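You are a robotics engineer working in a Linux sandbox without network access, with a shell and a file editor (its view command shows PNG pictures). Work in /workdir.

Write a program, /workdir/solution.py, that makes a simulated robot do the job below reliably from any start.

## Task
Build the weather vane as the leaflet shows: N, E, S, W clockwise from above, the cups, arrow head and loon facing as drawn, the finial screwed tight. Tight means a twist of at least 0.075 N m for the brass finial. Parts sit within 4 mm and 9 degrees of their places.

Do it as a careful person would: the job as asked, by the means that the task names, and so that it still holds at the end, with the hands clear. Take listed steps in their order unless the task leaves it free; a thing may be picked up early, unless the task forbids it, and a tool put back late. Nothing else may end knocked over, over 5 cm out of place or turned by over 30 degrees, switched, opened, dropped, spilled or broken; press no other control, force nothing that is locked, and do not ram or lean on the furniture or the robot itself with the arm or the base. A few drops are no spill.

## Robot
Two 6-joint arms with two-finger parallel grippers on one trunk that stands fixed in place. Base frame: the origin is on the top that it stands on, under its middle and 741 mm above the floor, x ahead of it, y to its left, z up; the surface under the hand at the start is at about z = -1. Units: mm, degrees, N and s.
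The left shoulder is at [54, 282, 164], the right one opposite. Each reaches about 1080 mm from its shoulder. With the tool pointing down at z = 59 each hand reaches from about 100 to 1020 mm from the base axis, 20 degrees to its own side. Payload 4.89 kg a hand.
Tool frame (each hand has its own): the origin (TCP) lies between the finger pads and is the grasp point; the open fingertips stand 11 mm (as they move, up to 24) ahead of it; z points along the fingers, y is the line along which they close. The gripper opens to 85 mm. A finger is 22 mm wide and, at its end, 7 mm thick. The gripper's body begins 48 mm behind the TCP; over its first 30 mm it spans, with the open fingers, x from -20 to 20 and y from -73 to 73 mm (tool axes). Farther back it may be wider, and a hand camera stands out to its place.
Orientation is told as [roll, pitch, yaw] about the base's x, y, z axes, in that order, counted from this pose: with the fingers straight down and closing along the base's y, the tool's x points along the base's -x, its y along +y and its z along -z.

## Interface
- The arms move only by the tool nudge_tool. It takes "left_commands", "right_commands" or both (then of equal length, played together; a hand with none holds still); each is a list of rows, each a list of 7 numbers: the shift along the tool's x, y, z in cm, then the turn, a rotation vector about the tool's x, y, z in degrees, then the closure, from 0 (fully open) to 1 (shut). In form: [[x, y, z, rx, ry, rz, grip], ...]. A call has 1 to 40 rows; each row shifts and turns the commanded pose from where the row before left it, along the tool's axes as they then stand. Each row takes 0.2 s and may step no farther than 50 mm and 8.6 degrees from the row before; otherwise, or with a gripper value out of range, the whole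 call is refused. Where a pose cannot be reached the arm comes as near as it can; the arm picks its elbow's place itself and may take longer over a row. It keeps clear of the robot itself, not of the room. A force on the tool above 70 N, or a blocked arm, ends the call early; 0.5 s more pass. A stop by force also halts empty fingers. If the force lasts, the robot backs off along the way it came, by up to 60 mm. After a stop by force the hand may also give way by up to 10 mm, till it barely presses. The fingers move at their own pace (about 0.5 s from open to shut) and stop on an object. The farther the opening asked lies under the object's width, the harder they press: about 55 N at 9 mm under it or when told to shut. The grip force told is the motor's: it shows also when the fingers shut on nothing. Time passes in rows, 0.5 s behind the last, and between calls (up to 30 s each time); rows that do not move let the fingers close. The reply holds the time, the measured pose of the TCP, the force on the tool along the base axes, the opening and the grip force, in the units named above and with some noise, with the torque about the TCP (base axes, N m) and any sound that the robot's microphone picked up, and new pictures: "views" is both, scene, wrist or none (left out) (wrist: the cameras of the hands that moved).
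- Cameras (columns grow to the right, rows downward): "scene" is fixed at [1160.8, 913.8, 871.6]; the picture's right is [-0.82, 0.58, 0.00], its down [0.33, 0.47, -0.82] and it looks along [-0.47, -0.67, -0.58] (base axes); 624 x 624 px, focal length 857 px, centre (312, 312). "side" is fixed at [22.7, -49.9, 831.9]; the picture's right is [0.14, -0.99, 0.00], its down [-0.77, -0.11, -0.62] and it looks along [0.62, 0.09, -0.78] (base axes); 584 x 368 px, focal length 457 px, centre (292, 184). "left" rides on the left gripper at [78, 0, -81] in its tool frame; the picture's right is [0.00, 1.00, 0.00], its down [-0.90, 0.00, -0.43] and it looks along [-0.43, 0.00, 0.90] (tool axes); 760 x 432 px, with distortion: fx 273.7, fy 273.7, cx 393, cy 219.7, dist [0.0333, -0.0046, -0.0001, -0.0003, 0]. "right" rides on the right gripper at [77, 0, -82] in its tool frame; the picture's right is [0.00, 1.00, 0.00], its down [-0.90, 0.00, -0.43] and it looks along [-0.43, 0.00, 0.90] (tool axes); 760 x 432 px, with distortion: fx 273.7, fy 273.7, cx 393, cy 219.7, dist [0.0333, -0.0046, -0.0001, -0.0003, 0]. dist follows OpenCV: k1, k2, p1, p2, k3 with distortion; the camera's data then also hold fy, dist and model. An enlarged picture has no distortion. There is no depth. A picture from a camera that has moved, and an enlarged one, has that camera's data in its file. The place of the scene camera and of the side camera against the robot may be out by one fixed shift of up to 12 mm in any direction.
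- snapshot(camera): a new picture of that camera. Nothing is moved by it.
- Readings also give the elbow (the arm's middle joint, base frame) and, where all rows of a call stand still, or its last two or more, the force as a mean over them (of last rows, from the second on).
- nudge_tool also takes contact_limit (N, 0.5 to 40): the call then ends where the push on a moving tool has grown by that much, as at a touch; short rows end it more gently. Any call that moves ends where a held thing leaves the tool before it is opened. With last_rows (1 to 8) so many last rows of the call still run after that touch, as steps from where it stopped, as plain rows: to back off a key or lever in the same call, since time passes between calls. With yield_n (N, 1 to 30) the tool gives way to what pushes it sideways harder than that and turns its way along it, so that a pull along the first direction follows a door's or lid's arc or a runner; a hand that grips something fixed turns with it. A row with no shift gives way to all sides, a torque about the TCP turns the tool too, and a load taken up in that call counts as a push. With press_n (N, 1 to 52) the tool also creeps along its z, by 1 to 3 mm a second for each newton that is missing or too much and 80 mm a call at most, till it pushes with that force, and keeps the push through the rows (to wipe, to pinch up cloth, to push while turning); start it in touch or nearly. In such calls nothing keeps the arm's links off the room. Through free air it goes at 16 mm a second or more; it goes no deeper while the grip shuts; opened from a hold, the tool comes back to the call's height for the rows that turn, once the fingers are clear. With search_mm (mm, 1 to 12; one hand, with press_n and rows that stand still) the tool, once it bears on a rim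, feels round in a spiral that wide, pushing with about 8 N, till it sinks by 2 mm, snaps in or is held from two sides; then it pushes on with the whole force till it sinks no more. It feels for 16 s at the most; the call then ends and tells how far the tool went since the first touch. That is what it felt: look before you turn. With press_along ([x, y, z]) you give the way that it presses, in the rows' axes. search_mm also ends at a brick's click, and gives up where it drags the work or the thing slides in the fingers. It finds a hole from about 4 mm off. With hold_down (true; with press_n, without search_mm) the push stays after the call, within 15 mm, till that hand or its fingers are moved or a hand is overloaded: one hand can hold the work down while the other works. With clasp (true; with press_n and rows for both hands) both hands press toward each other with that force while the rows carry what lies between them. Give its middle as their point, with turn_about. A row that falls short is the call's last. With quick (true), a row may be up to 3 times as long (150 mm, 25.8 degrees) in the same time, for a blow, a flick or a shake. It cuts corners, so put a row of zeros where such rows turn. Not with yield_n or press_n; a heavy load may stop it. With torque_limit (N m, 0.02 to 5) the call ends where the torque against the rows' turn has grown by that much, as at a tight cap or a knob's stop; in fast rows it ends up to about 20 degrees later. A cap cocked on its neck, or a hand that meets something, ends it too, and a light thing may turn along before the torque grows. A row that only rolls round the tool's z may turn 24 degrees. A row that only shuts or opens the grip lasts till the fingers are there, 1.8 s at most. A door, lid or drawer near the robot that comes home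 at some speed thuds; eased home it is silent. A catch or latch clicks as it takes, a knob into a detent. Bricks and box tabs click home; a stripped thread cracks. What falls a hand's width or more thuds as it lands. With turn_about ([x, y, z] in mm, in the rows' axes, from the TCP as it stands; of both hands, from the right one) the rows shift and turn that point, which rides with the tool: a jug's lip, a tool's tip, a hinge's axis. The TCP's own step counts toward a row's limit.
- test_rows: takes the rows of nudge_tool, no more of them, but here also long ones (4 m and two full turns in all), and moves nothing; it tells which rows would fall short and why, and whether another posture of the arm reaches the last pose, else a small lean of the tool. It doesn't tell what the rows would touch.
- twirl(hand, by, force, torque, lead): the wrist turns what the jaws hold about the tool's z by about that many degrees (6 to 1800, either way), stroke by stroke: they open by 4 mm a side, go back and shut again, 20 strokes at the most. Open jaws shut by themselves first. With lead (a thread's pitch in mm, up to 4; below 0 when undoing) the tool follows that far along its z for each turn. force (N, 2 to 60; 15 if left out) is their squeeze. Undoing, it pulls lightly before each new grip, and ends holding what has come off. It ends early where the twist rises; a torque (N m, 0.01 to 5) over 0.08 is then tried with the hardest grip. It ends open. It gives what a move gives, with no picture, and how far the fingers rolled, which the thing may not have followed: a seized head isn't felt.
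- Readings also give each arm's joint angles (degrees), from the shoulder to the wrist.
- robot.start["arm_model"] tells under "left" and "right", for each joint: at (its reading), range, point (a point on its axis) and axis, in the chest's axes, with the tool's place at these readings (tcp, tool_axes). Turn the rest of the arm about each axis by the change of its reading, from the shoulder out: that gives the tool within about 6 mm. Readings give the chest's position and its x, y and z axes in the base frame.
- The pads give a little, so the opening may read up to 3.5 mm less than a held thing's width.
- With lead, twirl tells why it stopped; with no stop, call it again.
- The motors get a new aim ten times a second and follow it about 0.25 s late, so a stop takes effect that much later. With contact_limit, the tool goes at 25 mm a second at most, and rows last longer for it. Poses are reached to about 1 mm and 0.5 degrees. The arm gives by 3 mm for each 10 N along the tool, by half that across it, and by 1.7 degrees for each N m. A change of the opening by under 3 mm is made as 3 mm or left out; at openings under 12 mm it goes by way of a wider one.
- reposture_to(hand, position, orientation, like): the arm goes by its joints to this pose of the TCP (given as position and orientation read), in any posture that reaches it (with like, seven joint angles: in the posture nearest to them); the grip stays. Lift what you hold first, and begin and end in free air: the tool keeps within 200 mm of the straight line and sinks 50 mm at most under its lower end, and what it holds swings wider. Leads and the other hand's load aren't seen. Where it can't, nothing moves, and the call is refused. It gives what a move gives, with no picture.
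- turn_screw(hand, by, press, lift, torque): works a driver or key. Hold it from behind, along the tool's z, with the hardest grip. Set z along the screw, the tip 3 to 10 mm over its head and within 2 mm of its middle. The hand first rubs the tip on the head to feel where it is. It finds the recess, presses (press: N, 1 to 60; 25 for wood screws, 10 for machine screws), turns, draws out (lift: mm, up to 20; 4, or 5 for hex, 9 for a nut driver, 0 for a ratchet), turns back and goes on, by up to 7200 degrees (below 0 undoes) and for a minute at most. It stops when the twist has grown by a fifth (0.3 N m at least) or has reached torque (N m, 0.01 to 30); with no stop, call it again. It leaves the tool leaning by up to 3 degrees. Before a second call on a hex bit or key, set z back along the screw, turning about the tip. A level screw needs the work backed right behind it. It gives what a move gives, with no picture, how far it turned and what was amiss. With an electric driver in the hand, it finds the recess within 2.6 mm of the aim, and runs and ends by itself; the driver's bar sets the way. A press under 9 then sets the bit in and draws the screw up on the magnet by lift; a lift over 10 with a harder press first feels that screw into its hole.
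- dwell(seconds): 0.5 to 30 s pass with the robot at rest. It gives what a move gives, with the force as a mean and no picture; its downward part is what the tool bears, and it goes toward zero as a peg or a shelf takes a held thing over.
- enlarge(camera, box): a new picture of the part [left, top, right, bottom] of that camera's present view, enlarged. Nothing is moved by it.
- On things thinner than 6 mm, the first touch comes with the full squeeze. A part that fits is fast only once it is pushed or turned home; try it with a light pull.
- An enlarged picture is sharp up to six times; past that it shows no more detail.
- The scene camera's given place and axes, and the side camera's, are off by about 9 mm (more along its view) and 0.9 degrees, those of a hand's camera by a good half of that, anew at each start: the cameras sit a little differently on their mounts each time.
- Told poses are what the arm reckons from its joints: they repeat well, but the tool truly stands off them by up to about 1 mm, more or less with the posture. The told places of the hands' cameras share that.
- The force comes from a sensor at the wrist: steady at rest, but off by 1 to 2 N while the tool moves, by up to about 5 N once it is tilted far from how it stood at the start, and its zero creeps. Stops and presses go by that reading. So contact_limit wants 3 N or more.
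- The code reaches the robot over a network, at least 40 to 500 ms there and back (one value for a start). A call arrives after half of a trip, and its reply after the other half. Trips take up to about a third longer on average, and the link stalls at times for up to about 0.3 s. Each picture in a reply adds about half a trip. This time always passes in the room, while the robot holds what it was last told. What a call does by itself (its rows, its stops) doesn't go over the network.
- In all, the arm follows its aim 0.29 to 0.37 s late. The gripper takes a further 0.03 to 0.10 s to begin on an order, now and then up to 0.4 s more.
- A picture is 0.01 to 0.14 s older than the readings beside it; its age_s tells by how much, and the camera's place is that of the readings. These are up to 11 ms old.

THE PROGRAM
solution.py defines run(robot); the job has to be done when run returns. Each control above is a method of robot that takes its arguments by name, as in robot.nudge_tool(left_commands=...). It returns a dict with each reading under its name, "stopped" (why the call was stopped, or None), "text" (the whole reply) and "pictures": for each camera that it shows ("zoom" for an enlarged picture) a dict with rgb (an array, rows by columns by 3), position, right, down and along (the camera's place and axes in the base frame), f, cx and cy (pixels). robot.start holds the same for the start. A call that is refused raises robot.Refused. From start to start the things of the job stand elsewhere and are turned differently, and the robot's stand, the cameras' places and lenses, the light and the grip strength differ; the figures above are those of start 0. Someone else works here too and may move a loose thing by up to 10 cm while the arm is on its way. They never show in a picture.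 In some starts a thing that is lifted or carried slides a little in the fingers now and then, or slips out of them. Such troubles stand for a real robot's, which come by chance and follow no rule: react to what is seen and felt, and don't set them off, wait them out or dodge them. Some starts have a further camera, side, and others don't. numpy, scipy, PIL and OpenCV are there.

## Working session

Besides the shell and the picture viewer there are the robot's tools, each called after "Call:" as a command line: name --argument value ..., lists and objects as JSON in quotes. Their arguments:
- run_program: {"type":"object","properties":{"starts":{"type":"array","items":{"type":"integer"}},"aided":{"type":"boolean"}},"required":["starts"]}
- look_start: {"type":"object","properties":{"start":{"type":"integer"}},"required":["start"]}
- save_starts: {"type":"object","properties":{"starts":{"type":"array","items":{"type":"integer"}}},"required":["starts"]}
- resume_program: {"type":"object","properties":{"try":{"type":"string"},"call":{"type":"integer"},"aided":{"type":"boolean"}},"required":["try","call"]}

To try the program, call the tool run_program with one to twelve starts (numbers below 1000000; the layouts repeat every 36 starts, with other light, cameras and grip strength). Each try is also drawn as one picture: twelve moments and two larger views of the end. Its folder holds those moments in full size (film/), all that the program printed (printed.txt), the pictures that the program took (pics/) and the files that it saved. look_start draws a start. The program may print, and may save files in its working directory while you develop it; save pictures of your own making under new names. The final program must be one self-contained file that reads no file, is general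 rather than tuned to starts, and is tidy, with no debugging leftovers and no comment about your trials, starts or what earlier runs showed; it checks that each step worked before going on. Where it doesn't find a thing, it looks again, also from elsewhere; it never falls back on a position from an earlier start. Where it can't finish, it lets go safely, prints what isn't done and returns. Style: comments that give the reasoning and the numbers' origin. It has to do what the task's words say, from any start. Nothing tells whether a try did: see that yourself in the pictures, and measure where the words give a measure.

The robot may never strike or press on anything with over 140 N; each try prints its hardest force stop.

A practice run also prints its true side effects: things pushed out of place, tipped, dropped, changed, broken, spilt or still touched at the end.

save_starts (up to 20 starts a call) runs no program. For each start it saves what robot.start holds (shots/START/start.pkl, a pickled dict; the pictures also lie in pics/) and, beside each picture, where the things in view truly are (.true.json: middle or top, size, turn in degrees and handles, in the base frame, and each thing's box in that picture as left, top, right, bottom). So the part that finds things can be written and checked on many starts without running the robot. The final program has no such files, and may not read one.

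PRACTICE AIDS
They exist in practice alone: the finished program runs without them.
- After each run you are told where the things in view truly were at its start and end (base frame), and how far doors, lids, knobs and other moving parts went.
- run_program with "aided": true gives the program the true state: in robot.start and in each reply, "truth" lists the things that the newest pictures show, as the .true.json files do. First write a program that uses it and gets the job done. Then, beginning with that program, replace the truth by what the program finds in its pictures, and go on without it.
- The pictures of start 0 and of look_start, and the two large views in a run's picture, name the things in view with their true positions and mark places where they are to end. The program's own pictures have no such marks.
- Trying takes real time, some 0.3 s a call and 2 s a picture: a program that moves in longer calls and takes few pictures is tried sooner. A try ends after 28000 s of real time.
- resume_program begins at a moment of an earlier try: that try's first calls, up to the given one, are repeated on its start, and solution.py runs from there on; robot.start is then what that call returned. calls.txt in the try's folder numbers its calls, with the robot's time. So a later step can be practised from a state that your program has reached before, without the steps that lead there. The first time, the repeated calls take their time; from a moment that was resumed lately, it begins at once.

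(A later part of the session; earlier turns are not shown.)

```bash
cd /workdir && cat src/d_arm.py; cat w/sim.py
```

```text
# ------------------------------------------------------------------------------------------------
# The arms
# ------------------------------------------------------------------------------------------------

STRAIGHT_DOWN = np.diag([-1.0, 1.0, -1.0, 1.0])  # the tool's axes at the orientation [0, 0, 0]
FULL_GAP = 85.0


class Mishap(Exception):
    """A step didn't go as planned."""


def tool_axes(yaw, tilt=0):
    """The tool pointing down, then tilted so that the camera's side goes up, then turned."""
    return spin(yaw) @ pose(turn=(0, tilt, 0)) @ STRAIGHT_DOWN


def between(a, b, share):
    turn = pose(turn=share * turn_of(inverse(a) @ b))
    return shifted(a @ turn, share * (b - a)[:3, 3])


def distance(a, b):
    """From one pose to another: (mm, degrees)."""
    return np.linalg.norm((b - a)[:3, 3]), np.linalg.norm(turn_of(inverse(a) @ b))


def fingertip(gap):
    """How far the tips stand ahead of the TCP: the pads swing on links of 57 mm (11 to 24 mm)."""
    return np.sqrt(57.15 ** 2 - (gap / 2 - 5.2) ** 2) - 32.8


@lru_cache(None)
def fingers_shape(gap):
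    """Pads, links and palm in the tool's frame, as measured in the other hand's pictures."""
    half, tip = gap / 2, fingertip(gap)
    links = [(half + 2, tip - 33), (half + 14, tip - 33), (half + 29, tip - 45), (half / 2 + 55, -62),
             (half / 4 + 64, -88), (8, -76)]
    finger = [box(22, (half, half + 7), (tip - 37.5, tip)),
              box(16, (half + 7, half + 13.5), (tip - 42, tip - 5)),
              np.array([(x, y, z) for x in (-20, 20) for y, z in links])]
    return Shape([*finger, *(solid * (1, -1, 1) for solid in finger), box(40, 46, (-78, -48))], step=20)


@lru_cache(None)
def body_shape():
    """The palm, the motor's housing, the plug's box and the camera on its bracket."""
    return Shape([box(40, 46, (-78, -48)), box(44, 86, (-90, -78)),
                  turned((30, -80), (39, -98), (44, -190), sides=12), box((-57, -30), 32, (-120, -81)),
                  plate([(87, -81), (97, -104), (74, -116), (38, -130), (38, -112), (64, -91)], 27)], step=20)


@lru_cache(None)
def hand_shape(gap):
    return Shape(fingers_shape(gap).solids + body_shape().solids[1:], step=20)


class Chain:
    """The arm's kinematics, from the model that the robot tells."""

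    def __init__(self, model, chest):
        self.joints = np.flatnonzero(np.linalg.norm(model["axis"], axis=1))
        self.at, self.range, self.axes, self.points = (
            np.array(model[key], float)[self.joints] for key in ("at", "range", "axis", "point"))
        self.points += chest
        self.allowed = self.range + (4, -4)
        self.allowed[1, 0] = -45  # leaning back farther, the elbow nears the other arm and the room behind
        self.allowed[2, 1] = 158  # folded by a degree more, the arm meets the robot's own body
        self.tool = pose(np.add(model["tcp"], chest))
        self.tool[:3, :3] = Rotation.from_matrix(np.transpose(model["tool_axes"])).as_matrix()

    def forward(self, angles):
        """The tool's pose, and a point and the direction of each joint's axis."""
        moved, points, axes = np.eye(4), [], []
        for point, axis, angle in zip(self.points, self.axes, angles - self.at):
            points.append(carry(moved, point))
            axes.append(moved[:3, :3] @ axis)
            moved = moved @ pose(point, axis * angle) @ pose(-point)
        return moved @ self.tool, np.array(points), np.array(axes)

    def solve(self, target):
        """Joint angles for a pose, elbow up as at the start; None if it is out of reach."""
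        angles = self.at.copy()
        for _ in range(30):
            now, points, axes = self.forward(angles)
            # The last joint only rolls the tool, so the other five place it first.
            miss = np.r_[(target - now)[:3, 3], 250 * np.cross(now[:3, 2], target[:3, 2])]
            if np.linalg.norm(miss) < 0.5:
                angles[5] = wrap(angles[5] + yaw_of(inverse(now) @ target) * np.sign(axes[5] @ now[:3, 2]))
                inside = (angles > self.allowed[:, 0]) & (angles < self.allowed[:, 1])
                return angles if inside.all() else None
            swing = axes - np.outer(axes @ now[:3, 2], now[:3, 2])
            slopes = np.hstack([np.cross(axes, now[:3, 3] - points), 250 * swing])[:5].T
            step = np.degrees(np.linalg.lstsq(slopes, miss, rcond=None)[0])
            angles[:5] += step * min(1, 25 / np.abs(step).max())
        return None

    def limbs(self, angles, count=None):
        """Balls that fill the arm, as rows of (x, y, z, radius): its first links from the base, or all."""
        tool, (base, shoulder, elbow, wrist, knuckle, _), _ = self.forward(angles)
        aside = unit((shoulder - base) * (1, 1, 0))  # the upper arm stands off to this side
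        links = [(base - 50 * UP, base, 62), (base, shoulder + 20 * aside, 62), (shoulder, elbow + 131 * aside, 52),
                 (elbow, elbow + 131 * aside, 62), (elbow, wrist, 45), (wrist, knuckle, 60),
                 (knuckle, carry(tool, (0, 0, -242)), 60), (*carry(tool, [(0, 0, -242), (0, 0, -150)]), 48)]
        return np.vstack([np.linspace((*a, radius), (*b, radius), 2 + int(np.linalg.norm(b - a) / 30))
                          for a, b, radius in links[:count]])


@dataclass
class Load:
    part: Part
    held: np.ndarray  # its pose in the tool's frame
    pinch: np.ndarray  # where the pads touch it, in the tool's frame
    tries: int = 0


class Camera:
    """A camera on its mount: on a tool, or fixed in the room."""

    def __init__(self, robot, name, slack=0.45):
        self.robot, self.name, self.slack, self.gain = robot, name, slack, 1.0
        self.lens = robot.start["pictures"][name]
        self.tool, self.mount, self.mounting_error = np.eye(4), camera_pose(self.lens), np.eye(4)

    def look(self, points, margin=8):
        """An enlarged view that holds these points, and `margin` mm round them."""
        local = carry(inverse(self.tool @ self.mount @ self.mounting_error), points)
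        flat = local[:, :2] / np.maximum(local[:, 2:], 20)
        square_radius = np.minimum((flat ** 2).sum(1, keepdims=True), 3)
        k1, k2 = self.lens.get("dist", (0, 0))[:2]
        flat *= 1 + k1 * square_radius + k2 * square_radius ** 2
        pixels = flat * self.lens["f"] + (self.lens["cx"], self.lens["cy"])
        size = np.array(self.lens["rgb"].shape[1::-1])
        extent = np.ptp(pixels, axis=0) + 2 * margin * self.lens["f"] / max(local[:, 2].min(), 60)
        extent = size * np.clip((extent / size).max(), 1 / 6, 1)  # sharp up to six times
        corner = np.clip((pixels.min(0) + pixels.max(0) - extent) / 2, 0, size - extent)
        reply = self.robot.enlarge(camera=self.name, box=[int(v) for v in (*corner, *(corner + extent))])
        return View(reply["pictures"]["zoom"], self.mounting_error, self.slack, self.gain)


class Arm(Camera):
    """One arm with its gripper and camera."""

    def __init__(self, robot, name):
        super().__init__(robot, name)
        self.chain = Chain(robot.start["arm_model"][name], robot.start["chest position"])
        self.has_heard_thud = False
        self.read(robot.start)
        self.mount = inverse(self.tool) @ self.mount
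        self.opening = FULL_GAP
        self.load = None

    @property
    def fingers(self):
        return fingers_shape(round(self.gap)), self.tool

    def read(self, reply):
        self.tool = pose(reply[f"{self.name}_position"])
        self.tool[:3, :3] = Rotation.from_euler("xyz", reply[f"{self.name}_orientation"], True).as_matrix()
        self.tool = self.tool @ STRAIGHT_DOWN
        self.gap = reply[f"{self.name}_finger_gap"]
        self.force = np.array(reply[f"{self.name}_ft_force"])
        self.clock = reply["time_s"]
        self.has_heard_thud |= "thud" in str(reply.get("heard"))
        self.twist = reply[f"{self.name}_torque"][2]
        self.angles = np.array(reply[f"{self.name}_joint angles"])[self.chain.joints]
        return reply

    def commands(self, steps):
        """The rows for steps, each of which is a pose in the tool's frame as it then stands."""
        return {f"{self.name}_commands": [[*map(float, np.r_[step[:3, 3] / 10, turn_of(step)]),
                                           1 - self.opening / FULL_GAP] for step in steps]}

    def send(self, steps, **options):
        """Play the steps, and tell why the robot stopped, if it did."""
        for first in range(0, len(steps), 40):
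            reply = self.read(self.robot.nudge_tool(**self.commands(steps[first:first + 40]), **options))
            if reply["stopped"]:
                log("   stop:", "touch" if "as much as was asked" in reply["stopped"] else reply["stopped"][:70])  # dev
                return reply["stopped"]
        return None

    def steps(self, path, speed):
        """Straight from pose to pose, at up to `speed` mm/s and 40 degrees/s."""
        poses = [self.tool]
        for goal in path:
            start = poses[-1]
            mm, degrees = distance(start, goal)
            count = max(int(np.ceil(max(mm / (0.2 * speed), degrees / 8))), 1)
            # Fast legs begin and end with a half step, so that the arm doesn't cut the corners.
            shares = (np.arange(count) + 0.5) / count if speed > 50 and count > 1 else np.arange(1, count) / count
            poses += [between(start, goal, share) for share in shares] + [goal]
        return [inverse(a) @ b for a, b in zip(poses, poses[1:])]

    def reaches(self, path):
        """Ask the robot, which knows its own body best. It takes 40 rows, so steps are joined."""
        steps = self.steps(path, 240)
        size = len(steps) // 40 + 1
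        joined = [reduce(np.matmul, steps[first:first + size]) for first in range(0, len(steps), size)]
        return "fall short" not in self.robot.test_rows(**self.commands(joined))["text"]

    def follow(self, path, speed=200, **options):
        return self.send(self.steps(path, speed), **options)

    def go(self, *path, speed=200, **options):
        stopped = self.follow(path, speed, **options)
        if stopped:
            raise Mishap(f"the {self.name} arm was stopped: {stopped}")
        if distance(self.tool, path[-1])[0] > 8:
            raise Mishap(f"the {self.name} arm fell short")

    def settle(self, goal):
        """Steps add up in the arm's aim, so repeating the remaining miss overcomes joint friction."""
        for _ in range(4):
            mm, degrees = distance(self.tool, goal)
            if mm < 0.4 and degrees < 0.35:
                return
            self.go(between(self.tool, goal, 0.8))

    def open_to(self, opening):
        self.opening = float(np.clip(opening, 0, FULL_GAP))
        self.send([np.eye(4)])

    def feels_something(self):
        """Empty fingers reach the opening asked."""
        return self.gap > self.opening + 2

    def mean_twist(self):
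        """Four readings bring the sensor's noise down to under 0.01 N m."""
        twists = []
        for _ in range(4):
            self.read(self.robot.dwell(seconds=0.5))
            twists.append(self.twist)
        return np.mean(twists)

    def viewpoint(self, point, yaw, lean, away, tilt=0):
        """The tool pose whose camera is `away` mm from the point, `lean` degrees off its vertical."""
        axes = tool_axes(yaw, tilt)
        eye = point + carry(spin(yaw) @ pose(turn=(0, -lean, 0)), (0, 0, away))
        return shifted(axes, eye - carry(axes, self.mount[:3, 3]))
"""Offline stand-in: python3 sim.py LAYOUT [seed=..] [slip=p] [move=p] [slide=p] [only=name,..] [from=N]"""
import os
os.environ['OMP_NUM_THREADS']=os.environ['OPENBLAS_NUM_THREADS']='1'
import sys,pickle,glob,time,traceback,shutil
sys.path.insert(0,'/workdir/w')
for f in sorted(glob.glob('/workdir/src/[a-z]_*.py')): exec(compile(open(f).read(),f,'exec'))
cv2.setNumThreads(1)
from tab import truth
Lf=pickle.load(open('/workdir/w/leaf36.pkl','rb'))
LAY={'bar':[(0,-156,0)],'cross':[(-196,40,-45)],'rotor':[(205.5,53.8,-90)],'sleeve':[(-264,-73,0)],'loon':[(323,-156,0)],'skirt':[(-284,-146,0)],
 'large ball':[(-196,-146,0)],'small ball':[(196,-68.5,0)],'finial':[(-136,-83,0)],'ring':[(284,-68,0)],'arrow':[(196,-156,0)],'cup':[(381,-68,0),(381,5,0),(381,78,0)]}
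COL={'hole':(12,8,8),'foot':(70,70,75),'leaflet':(225,225,215),'stand':(120,85,50),'skirt':(190,95,55),'large ball':(190,95,55),'small ball':(190,95,55),'cup':(190,95,55),
 'cross':(60,60,60),'rotor':(60,60,60),'bar':(60,60,60),'sleeve':(60,60,60),'loon':(60,60,60),'board':(190,180,160)}
class T:
    def __init__(s,name,shape,place,part=None): s.name,s.shape,s.place,s.part,s.on=name,shape,place,part,None
_faces={}
def faces(shape):
    if id(shape) not in _faces:
        out=[]
        for so in shape.solids:
            h=ConvexHull(so); out.append((so,h.simplices,h.equations))
        _faces[id(shape)]=(shape,out)
    return _faces[id(shape)][1]
def render(items,cam,f,c,size,rng,k=2):
    W,H=size[0]*k,size[1]*k; f=f*k; c=np.array(c)*k-0.5
    img=np.empty((H,W,3),np.uint8); img[:]=(70,110,85); Z=np.zeros((H,W),np.float32)
    for name,shape,place in items:
        M=inverse(cam)@place; col=np.array(COL.get(name,(170,120,20)),float)
        for ns,(so,tri,eq) in enumerate(faces(shape)):
            if name=='foot': col=np.array([(90,90,95),(30,30,30),(70,70,70),(130,130,130),(50,50,50),(235,235,240)][min(ns,5)],float)
            P=carry(M,so)
            if P[:,2].min()<8: continue
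            px=c+f*P[:,:2]/P[:,2:]
            lo=np.maximum(np.floor(px.min(0)).astype(int),0); hi=np.minimum(np.ceil(px.max(0)).astype(int)+1,(W,H))
            if (hi<=lo).any(): continue
            n=eq[:,:3]@M[:3,:3].T; d=(n*P[tri[:,0]]).sum(1); fr=np.flatnonzero(d<0)
            ids=np.zeros((hi[1]-lo[1],hi[0]-lo[0]),np.uint16); q=np.round((px-lo)*16).astype(np.int32)
            for j in fr: cv2.fillConvexPoly(ids,q[tri[j]],int(j)+1,8,4)
            yy,xx=np.nonzero(ids); j=ids[yy,xx]-1; yy+=lo[1]; xx+=lo[0]
            a=(n/d[:,None]).astype(np.float32)
            iz=np.clip(a[j,0]*((xx-c[0])/f)+a[j,1]*((yy-c[1])/f)+a[j,2],1/P[:,2].max(),1/P[:,2].min())
            m=iz>Z[yy,xx]; yy,xx,j=yy[m],xx[m],j[m]; Z[yy,xx]=iz[m]
            sh=0.6+0.45*(eq[:,:3]@place[:3,:3].T)@unit(np.array([.3,.5,.8]))
            img[yy,xx]=np.clip(sh[:,None]*col,0,255).astype(np.uint8)[j]
    img=cv2.GaussianBlur(cv2.resize(img,tuple(size),interpolation=cv2.INTER_AREA),(0,0),0.8)
    return np.clip(img+rng.integers(-3,4,img.shape,dtype=np.int16),0,255).astype(np.uint8)
class Sim:
    class Refused(Exception): pass
    def __init__(s,i,seed=0,slip=0,move=0,slide=0,only=None):
        s.rng=rng=np.random.default_rng([i,seed]); s.p=dict(slip=slip,move=move,slide=slide); s.only=only
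        s.start=pickle.load(open(f'/workdir/shots/{i}/start.pkl','rb'))
        F,sc,P,_=Lf[i]; s.sc=sc; s.F=F; s.z=F[2,3]; s.t=0
        P=pose((*P[:2,3],s.z-5))@spin(yaw_of(P)); s.home=P
        s.foot=T('foot',Shape(foot_solids(),scale=sc,step=2),F); s.leaf=T('leaflet',Shape(leaflet_solids(),step=6),P)
        s.board=[('board',Shape([box((x,x+60),(y,y+55),(-5,0)) for x in range(-420,420,60) for y in range(-200,130,55)],scale=sc/.96,step=100),F)]
        s.things=[s.foot,s.leaf]; lay={k:list(v) for k,v in LAY.items()}
        for n,y in zip(rng.permutation(list('NESW')),(-155.5,-77.5,1,79)): lay[n]=[(-376.5,y,0)]
        cs=[Thing('foot',None)]
        for d,(_,c,seat) in zip(designs(),steps()):
            p=Part(d,sc,next(t for t in cs if t.name==c),seat); cs.append(p)
            x,y,a=lay[d.name].pop(); base=F@pose(np.array((x,y,0))*sc/.973)@spin(a)
            s.things.append(T(d.name,p.shape,base@p.laid_out,p))
            s.things[-1].holes=d.rims and Shape([np.vstack([r-n,r+.15*n]) for r,n in d.rims],scale=sc)
            if p.stand: s.things.append(T('stand',p.stand.shape,base))
        s.arms={}
        for side in('left','right'):
            a=Arm(s,side); a.chain.allowed=a.chain.range.copy(); a.err=pose(rng.normal(0,3,3),rng.normal(0,.3,3)); a.held=None; a.tw=0.; a.fz=0; s.arms[side]=a
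        s.scene=Camera(s,'scene'); s.scene.err=pose(rng.normal(0,7,3),rng.normal(0,.6,3))
        s.turned=0; s.hits={}; s.moved=set(); s.events=[]
    def note(s,*a):
        log('## SIM',*a); s.events.append(' '.join(_fmt(x) for x in a))
    def reply(s,stopped=None,**k):
        r=dict(stopped=stopped,text='',time_s=s.t,**k)
        for side,a in s.arms.items():
            ang=np.zeros(7); ang[a.chain.joints]=a.angles
            r.update({side+'_position':a.tool[:3,3].copy(),side+'_orientation':Rotation.from_matrix((a.tool@STRAIGHT_DOWN)[:3,:3]).as_euler('xyz',True),
              side+'_finger_gap':a.gap,side+'_ft_force':s.rng.normal(0,.3,3)+(0,0,a.fz),side+'_torque':s.rng.normal(0,.012,3)+(0,0,a.tw),side+'_joint angles':ang})
        return r
    def dwell(s,seconds): s.t+=seconds; return s.reply()
    def enlarge(s,camera,box):
        a=s.arms.get(camera,s.scene); L=a.lens; l,t,r,b=box; H,W=L['rgb'].shape[:2]; assert 0<=l<r<=W and 0<=t<b<=H,box
        k=W/(r-l); f=L['f']*k; c=((L['cx']-l)*k,(L['cy']-t)*k); size=(W,round((b-t)*k)); cam=a.tool@a.mount
        items=s.board+[(t.name,t.shape,t.place) for t in s.things]+[('bar',(fingers_shape if h is a else hand_shape)(round(h.gap)),h.tool) for h in s.arms.values()]
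        items+=[('hole',t.holes,t.place) for t in s.things if getattr(t,'holes',0)]
        s.t+=.5
        return s.reply(pictures={'zoom':dict(rgb=render(items,cam@a.err,f,c,size,s.rng),position=cam[:3,3],right=cam[:3,0],down=cam[:3,1],along=cam[:3,2],f=f,cx=c[0],cy=c[1])})
    def test_rows(s,**k):
        (key,rows),=k.items(); a=s.arms[key.split('_')[0]]; tool=a.tool; assert len(rows)<=40
        for r in rows:
            tool=tool@pose(np.array(r[:3])*10,r[3:6])
            if a.chain.solve(tool) is None: return dict(text='would fall short')
        return dict(text='ok')
    def seats(s,t):
        c=next(x for x in s.things if x.name==t.part.carrier.name)
        return [c.place@x.part.seat for x in s.things if x.name==t.name]
    def support(s,t):
        """(z of the origin at which it bears, final pose or None)"""
        p=t.place
        if t is s.leaf: return s.z-5,pose((*p[:2,3],s.z-5))@spin(yaw_of(p))
        for fl in t.part.flips:
            q=p@fl
            if angle_between(q[:3,2],UP)>25: continue
            for seat in s.seats(t):
                d=np.linalg.norm((q-seat)[:2,3])
                if d<3 and q[2,3]>seat[2,3]-3:
                    up=max(9*s.sc-s.turned/360*1.2,0) if t.name=='finial' else 0
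                    best=min(t.part.lookalikes(seat),key=lambda x:distance(x,q)[1])
                    if distance(best,q)[1]>12 and not s.hits.get(t.name): s.hits[t.name]=1; s.note('BAD turn at seat',t.name,distance(best,q)[1])
                    return seat[2,3]+up+p[2,3]-q[2,3],shifted(seat,(0,0,up))
                if d<9 and q[2,3]>seat[2,3]+t.part.depth-2: return seat[2,3]+t.part.depth+p[2,3]-q[2,3],None
            if t.part.stand:
                for h in s.things:
                    if h.name=='stand' and np.linalg.norm((q-h.place)[:2,3])<3:
                        r=min((h.place@spin(y)@t.part.laid_out for y in(0,90,180,270)),key=lambda x:distance(x,q)[1]); return r[2,3]+p[2,3]-q[2,3],r
        return p[2,3]-(carry(p,t.shape.corners)[:,2].min()-s.z),None
    def settle(s,t):
        side=-t.place[2,:3]; r=t.shape.lying(max([-UP,*t.shape.stable_sides()],key=lambda n:n@side))
        mid=carry(t.place,t.shape.middle); y=yaw_of(t.place@inverse(r)); r=spin(y)@r
        t.place=shifted(r,(*(mid-carry(r,t.shape.middle))[:2],s.z))
    def free(s,t,place,gap=3,also=()):
        tree=cKDTree(np.vstack([carry(o.place,o.shape.skin) for o in s.things if o is not t and o not in also]))
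        q=carry(inverse(s.F)@place,t.shape.corners)
        return tree.query(carry(place,t.shape.skin))[0].min()>gap and np.abs(q[:,0]).max()<415 and -195<q[:,1].min() and q[:,1].max()<125 and np.abs(q[:,:2]).max(1).min()>66
    def fall(s,t):
        z,fin=s.support(t)
        if fin is not None and t.place[2,3]-z<max(t.part.depth,25): t.place=fin; s.note('slip, fell back',t.name); return
        h=t.place[2,3]-s.z
        for n in range(400):
            rests=t.part.rests
            k=s.rng.choice([0,s.rng.integers(1,3),s.rng.integers(len(rests))],p=[.3,.6,.1] if t.part.fold else [.4,0,.6]); r=spin(s.rng.uniform(0,360))@rests[k%len(rests)]
            if t.name in('cross','rotor','bar','skirt') and s.rng.random()<.9: r=spin(s.rng.uniform(0,360))
            p=shifted(r,(*(t.place[:2,3]+s.rng.normal(0,15+h/5+n/3,2)),s.z))
            if s.free(t,p,1.5): t.place=p; s.note('slip',t.name,'h',h,inverse(s.F)@p); return
        raise RuntimeError('no place')
    def wants(s,kind,t): return t.part and (not s.only or t.name in s.only) and (kind,id(t)) not in s.moved and (s.moved.add((kind,id(t))) or s.rng.random()<s.p[kind])
    def grip(s,a,op):
        if a.held:
            t,H,w=a.held
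            if op>w+.5:
                a.held=None; a.gap=op; a.tw=0; a.fz=0; z,fin=s.support(t)
                if t.place[2,3]-z>8: s.note('DROP',t.name,t.place[2,3]-z)
                if fin is not None: t.place=fin
                else: s.settle(t)
            return
        if op<a.gap:
            for t in s.things:
                q=carry(inverse(a.tool)@t.place,t.shape.skin)
                for g in np.arange(a.gap,op,-.5):
                    tip=fingertip(g); m=(np.abs(q[:,0])<11)&(q[:,2]<tip)&(q[:,2]>tip-37)&(np.abs(q[:,1])<a.gap/2+1)
                    if not m.any():
                        if np.linalg.norm(q,axis=1).min()>60: break
                        continue
                    w=np.ptp(q[m,1])
                    if w>=g-.5:
                        off=(q[m,1].max()+q[m,1].min())/2
                        if not t.part and t is not s.leaf: s.note('BAD grip on',t.name)
                        onmast=t.name=='finial' and s.support(t)[1] is not None
                        if not onmast: t.place=a.tool@pose((0,-off,0))@inverse(a.tool)@t.place
                        w-=2.5*(t.name=='skirt'); a.held=(t,inverse(a.tool)@t.place,w); a.gap=w-.3; a.went=0; a.onmast=onmast
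                        a.slip=s.rng.choice([s.rng.uniform(5,130),s.rng.uniform(5,500)]) if not onmast and s.wants('slip',t) else 1e9
                        a.slide=s.rng.uniform(5,300) if not onmast and s.wants('slide',t) else 1e9
                        return
        a.gap=op
    def bump(s,a):
        hand=hand_shape(round(a.gap)); L=a.chain.limbs(a.angles); inv=inverse(a.tool)
        held=a.held[0] if a.held else None
        for t in s.things:
            if t is held: continue
            mid=carry(t.place,t.shape.middle); ds={}
            if np.linalg.norm(mid-carry(a.tool,hand.middle))<t.shape.radius+hand.radius:
                q=carry(inv@t.place,t.shape.points); q=q[((q>hand.corners.min(0))&(q<hand.corners.max(0))).all(1)]
                if len(q): ds['hand']=hand.depth(q).max()-.5
            if (np.linalg.norm(L[:,:3]-mid,axis=1)-L[:,3]).min()<t.shape.radius: ds['limb']=(L[:,3]-cdist(L[:,:3],carry(t.place,t.shape.points[::3])).min(1)).max()-8
            if held and np.linalg.norm(mid-carry(held.place,held.shape.middle))<t.shape.radius+held.shape.radius and (held is s.leaf or s.support(held)[1] is None):
                ds['load']=held.shape.depth(carry(inverse(held.place)@t.place,t.shape.points[::2])).max()-.7
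            for k,d in ds.items():
                if d>0 and d>s.hits.get((k,t.name),0)+.5: s.hits[k,t.name]=d; s.note('HIT',a.name,k,t.name,d)
        d=s.z-carry(a.tool,hand.corners)[:,2].min()
        if d>0 and d>s.hits.get('board',0)+.5: s.hits['board']=d; s.note('HIT board',d)
    def nudge_tool(s,contact_limit=None,torque_limit=None,**k):
        (key,rows),=k.items(); a=s.arms[key.split('_')[0]]; s.t+=.9
        if not 1<=len(rows)<=40: raise s.Refused('rows')
        for r in rows:
            if np.linalg.norm(r[:3])>5.001 or np.linalg.norm(r[3:6])>(24 if np.abs(r[:5]).max()<1e-6 else 8.6) or not 0<=r[6]<=1: raise s.Refused(f'row {r}')
        for r in rows:
            s.t+=.2; s.grip(a,85*(1-r[6])); A=a.tool; B=A@pose(np.array(r[:3])*10,r[3:6]); mm,deg=distance(A,B)
            if mm+deg<1e-6: continue
            ang=a.chain.solve(B)
            if ang is None: s.note('SHORT',B); continue
            a.tool,a.angles=B,ang
            if a.held and a.onmast:
                t=a.held[0]; end=9*s.sc/1.2*360; s.turned=min(s.turned+r[5],end+3); t.place=s.support(t)[1]
                a.tw=np.interp(s.turned-end,(-20,-12,0,3),(.025,.09,.09,.45))*np.sign(r[5]) if r[5] else a.tw
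                if torque_limit and a.tw>torque_limit+.01: return s.reply('the torque grew')
            elif a.held:
                t,H,w=a.held; t.place=B@H; z,_=s.support(t); a.went+=mm; a.fz=0
                if t.place[2,3]<z:
                    over=z-t.place[2,3]; t.place=shifted(t.place,(0,0,over)); a.fz=over*3.3
                    if over>1.9 and contact_limit: a.tool=shifted(B,(0,0,over-.5)); return s.reply('touch as much as was asked')
                    if over>4: s.note('PRESS',t.name,over)
                if a.went>a.slide:
                    a.slide=1e9; d=pose(s.rng.normal(0,2.5,3)*(1,0,1),(0,s.rng.normal(0,6),0)); a.held=(t,d@H,w); t.place=B@d@H; s.note('slide',t.name,d)
                if a.went>a.slip:
                    a.held=None; a.gap=85*(1-r[6]); s.fall(t); return s.reply('the held thing left the tool')
            else:
                if a.gap<1 and abs(B[2,3]-A[2,3])<.2 and mm>.1:
                    for t in s.things:
                        while t.part and t.place[2,3]<s.z+60 and np.linalg.norm((t.place-B)[:3,3])<160 and fingers_shape(0).depth(carry(inverse(B)@t.place,t.shape.skin)).max()>0:
                            t.place=shifted(t.place,unit((B-A)[:3,3]*(1,1,0))*.5)
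                for t in s.things:
                    if t.part and t.place[2,3]<s.z+20 and np.linalg.norm((t.place-B)[:3,3])<120 and B[2,3]<A[2,3] and s.wants('move',t):
                        h=[x for x in s.things if x.name=='stand' and np.linalg.norm((x.place-t.place)[:2,3])<3]
                        for n in range(100):
                            d=pose(carry(spin(s.rng.uniform(0,360)),(s.rng.uniform(20,100),0,0)))@pose(t.place[:3,3],(0,0,s.rng.normal(0,20)))@pose(-t.place[:3,3])
                            if s.free(t,d@t.place,10,h):
                                for x in (t,*h): x.place=d@x.place
                                s.note('moved',t.name,inverse(s.F)@t.place); break
            s.bump(a)
        return s.reply()
    def verdict(s):
        bad=[t.name for t in s.things if t.part and not any(distance(q,t.place@fl)[0]<2 and (not t.part.fold or distance(q,t.place)[1]<9) for seat in s.seats(t) for q in t.part.lookalikes(seat) for fl in t.part.flips)]
        if distance(s.leaf.place,s.home)[0]>40: bad.append('leaflet')
        return bad
def known(job,sim,n):
    "skip the set-up, and the first n parts"
    job.scale=sim.sc; job.board=sim.F; job.foot=Thing('foot',sim.foot.shape,sim.F,4); job.leaflet=Thing('leaflet',sim.leaf.shape,sim.home); job.leaflet_home=sim.home
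    for d,(_,c,seat) in zip(designs(),steps()): job.parts.append(Part(d,sim.sc,next(t for t in (job.foot,*job.parts) if t.name==c),seat))
    for k,(p,t) in enumerate(zip(job.parts,[t for t in sim.things if t.part])):
        p.stands_at(t.place)
        if k<n: t.place=p.place=p.target; p.seated=True
    for a in job.arms:
        b=sim.arms[a.name]; a.mounting_error=b.err; b.tool=job.parking(a); b.angles=b.chain.solve(b.tool)
    for a in job.arms: a.read(sim.reply())
    job.prepare=lambda:None; job.scene.mounting_error=sim.scene.err
def one(i,o):
    tag=f"/tmp/sim/{i}_{o.get('seed',0)}"; shutil.rmtree(tag,ignore_errors=True); os.makedirs(tag); os.chdir(tag); _n[0]=0; _calls[:]=[0,0]
    sim=Sim(i,int(o.get('seed',0)),*(float(o.get(k,0)) for k in('slip','move','slide')),o['only'].split(',') if 'only' in o else None); t=time.time()
    import io,contextlib; out=io.StringIO()
    def vanish():
        if 'gone' in o: next(t for t in sim.things if t.name==o['gone']).place=pose((3000,0,-700))
    if 'from' not in o: vanish()
    try:
        with contextlib.redirect_stdout(out):
            job=Job(_Counting(sim))
            if 'from' in o: known(job,sim,int(o['from'])); vanish()
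            if 'to' in o:
                try:
                    for p in job.parts[int(o['from']):int(o['to'])+1]: snap(job); job.persist(job.fit,p,tries=4)
                except Mishap as m: print('Stopped',m)
            else: job.run()
    except Exception: out.write(''.join(traceback.format_exc().splitlines(True)[-8:]))
    bad=sim.verdict()
    if 'to' in o:
        for p in job.parts[int(o['to'])+1:]:
            if p.name in bad: bad.remove(p.name)
        bad=[b for b in bad if b!='leaflet']
    print(f"== {tag} {'OK' if not bad else 'FAIL '+str(bad)} calls {_calls[0]} t {sim.t:.0f} cpu {time.time()-t:.0f}\n"+''.join('   '+e+'\n' for e in sim.events[:30])+out.getvalue().replace('The weather vane is built.\n',''),end='',flush=True)
if __name__=='__main__':
    o=dict(a.split('=') for a in sys.argv[2:])
    for i in eval('['+sys.argv[1]+']'): one(i,o)
```

```bash
cd /workdir && ls; ls runs | tail -30; ls w | head -150; nproc; df -h . | tail -1
```

```text
build.py
pics
runs
shots
solution.py
src
src_v1
src_v2
src_v3
src_v4
src_v5
src_v6
start0
w
027_start222
027_start223
028_start218
029_start218
030_start218
031_start224
031_start225
031_start226
031_start227
031_start228
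031_start229
031_start230
031_start231
031_start232
031_start233
031_start234
031_start235
032_start236
032_start237
032_start238
032_start239
032_start240
032_start241
032_start242
032_start243
032_start244
032_start245
032_start246
032_start267
033_start240
D18.pkl
dev.py
dims.py
drops.py
e50.py
e51.py
e52.py
e53.py
e54.py
e55.py
e56.py
e57.py
e62.py
e63.py
ed.py
fake.py
g.png
leaf.pkl
leaf36.pkl
leaflet.png
lf.py
lf2.py
lib0.py
m1.py
m10.py
m2.py
m3.py
m4.py
m5.py
m6.py
m7.py
m8.py
m9.py
mont.py
mont0.png
mont1.png
mont2.png
o.png
o1.png
o2.png
o3.png
orth.py
out
parts7.pkl
rect.py
sheet.py
show.sh
sim.py
sv.py
t1.py
t10.py
t11.py
t2.py
t20.py
t21.py
t22.py
t3.py
t4.py
t40.py
t41.py
t42.py
t43.py
t44.py
t5.py
t6.py
t61.py
t62.py
t63.py
t64.py
t65.py
t7.py
t70.py
t71.py
t72.py
t73.py
t8.py
t9.py
tab.py
vs.py
vv.py
x1.py
x2.py
x3.py
x9.py
2
/dev/vda        252G   23G   60G  28% /
```

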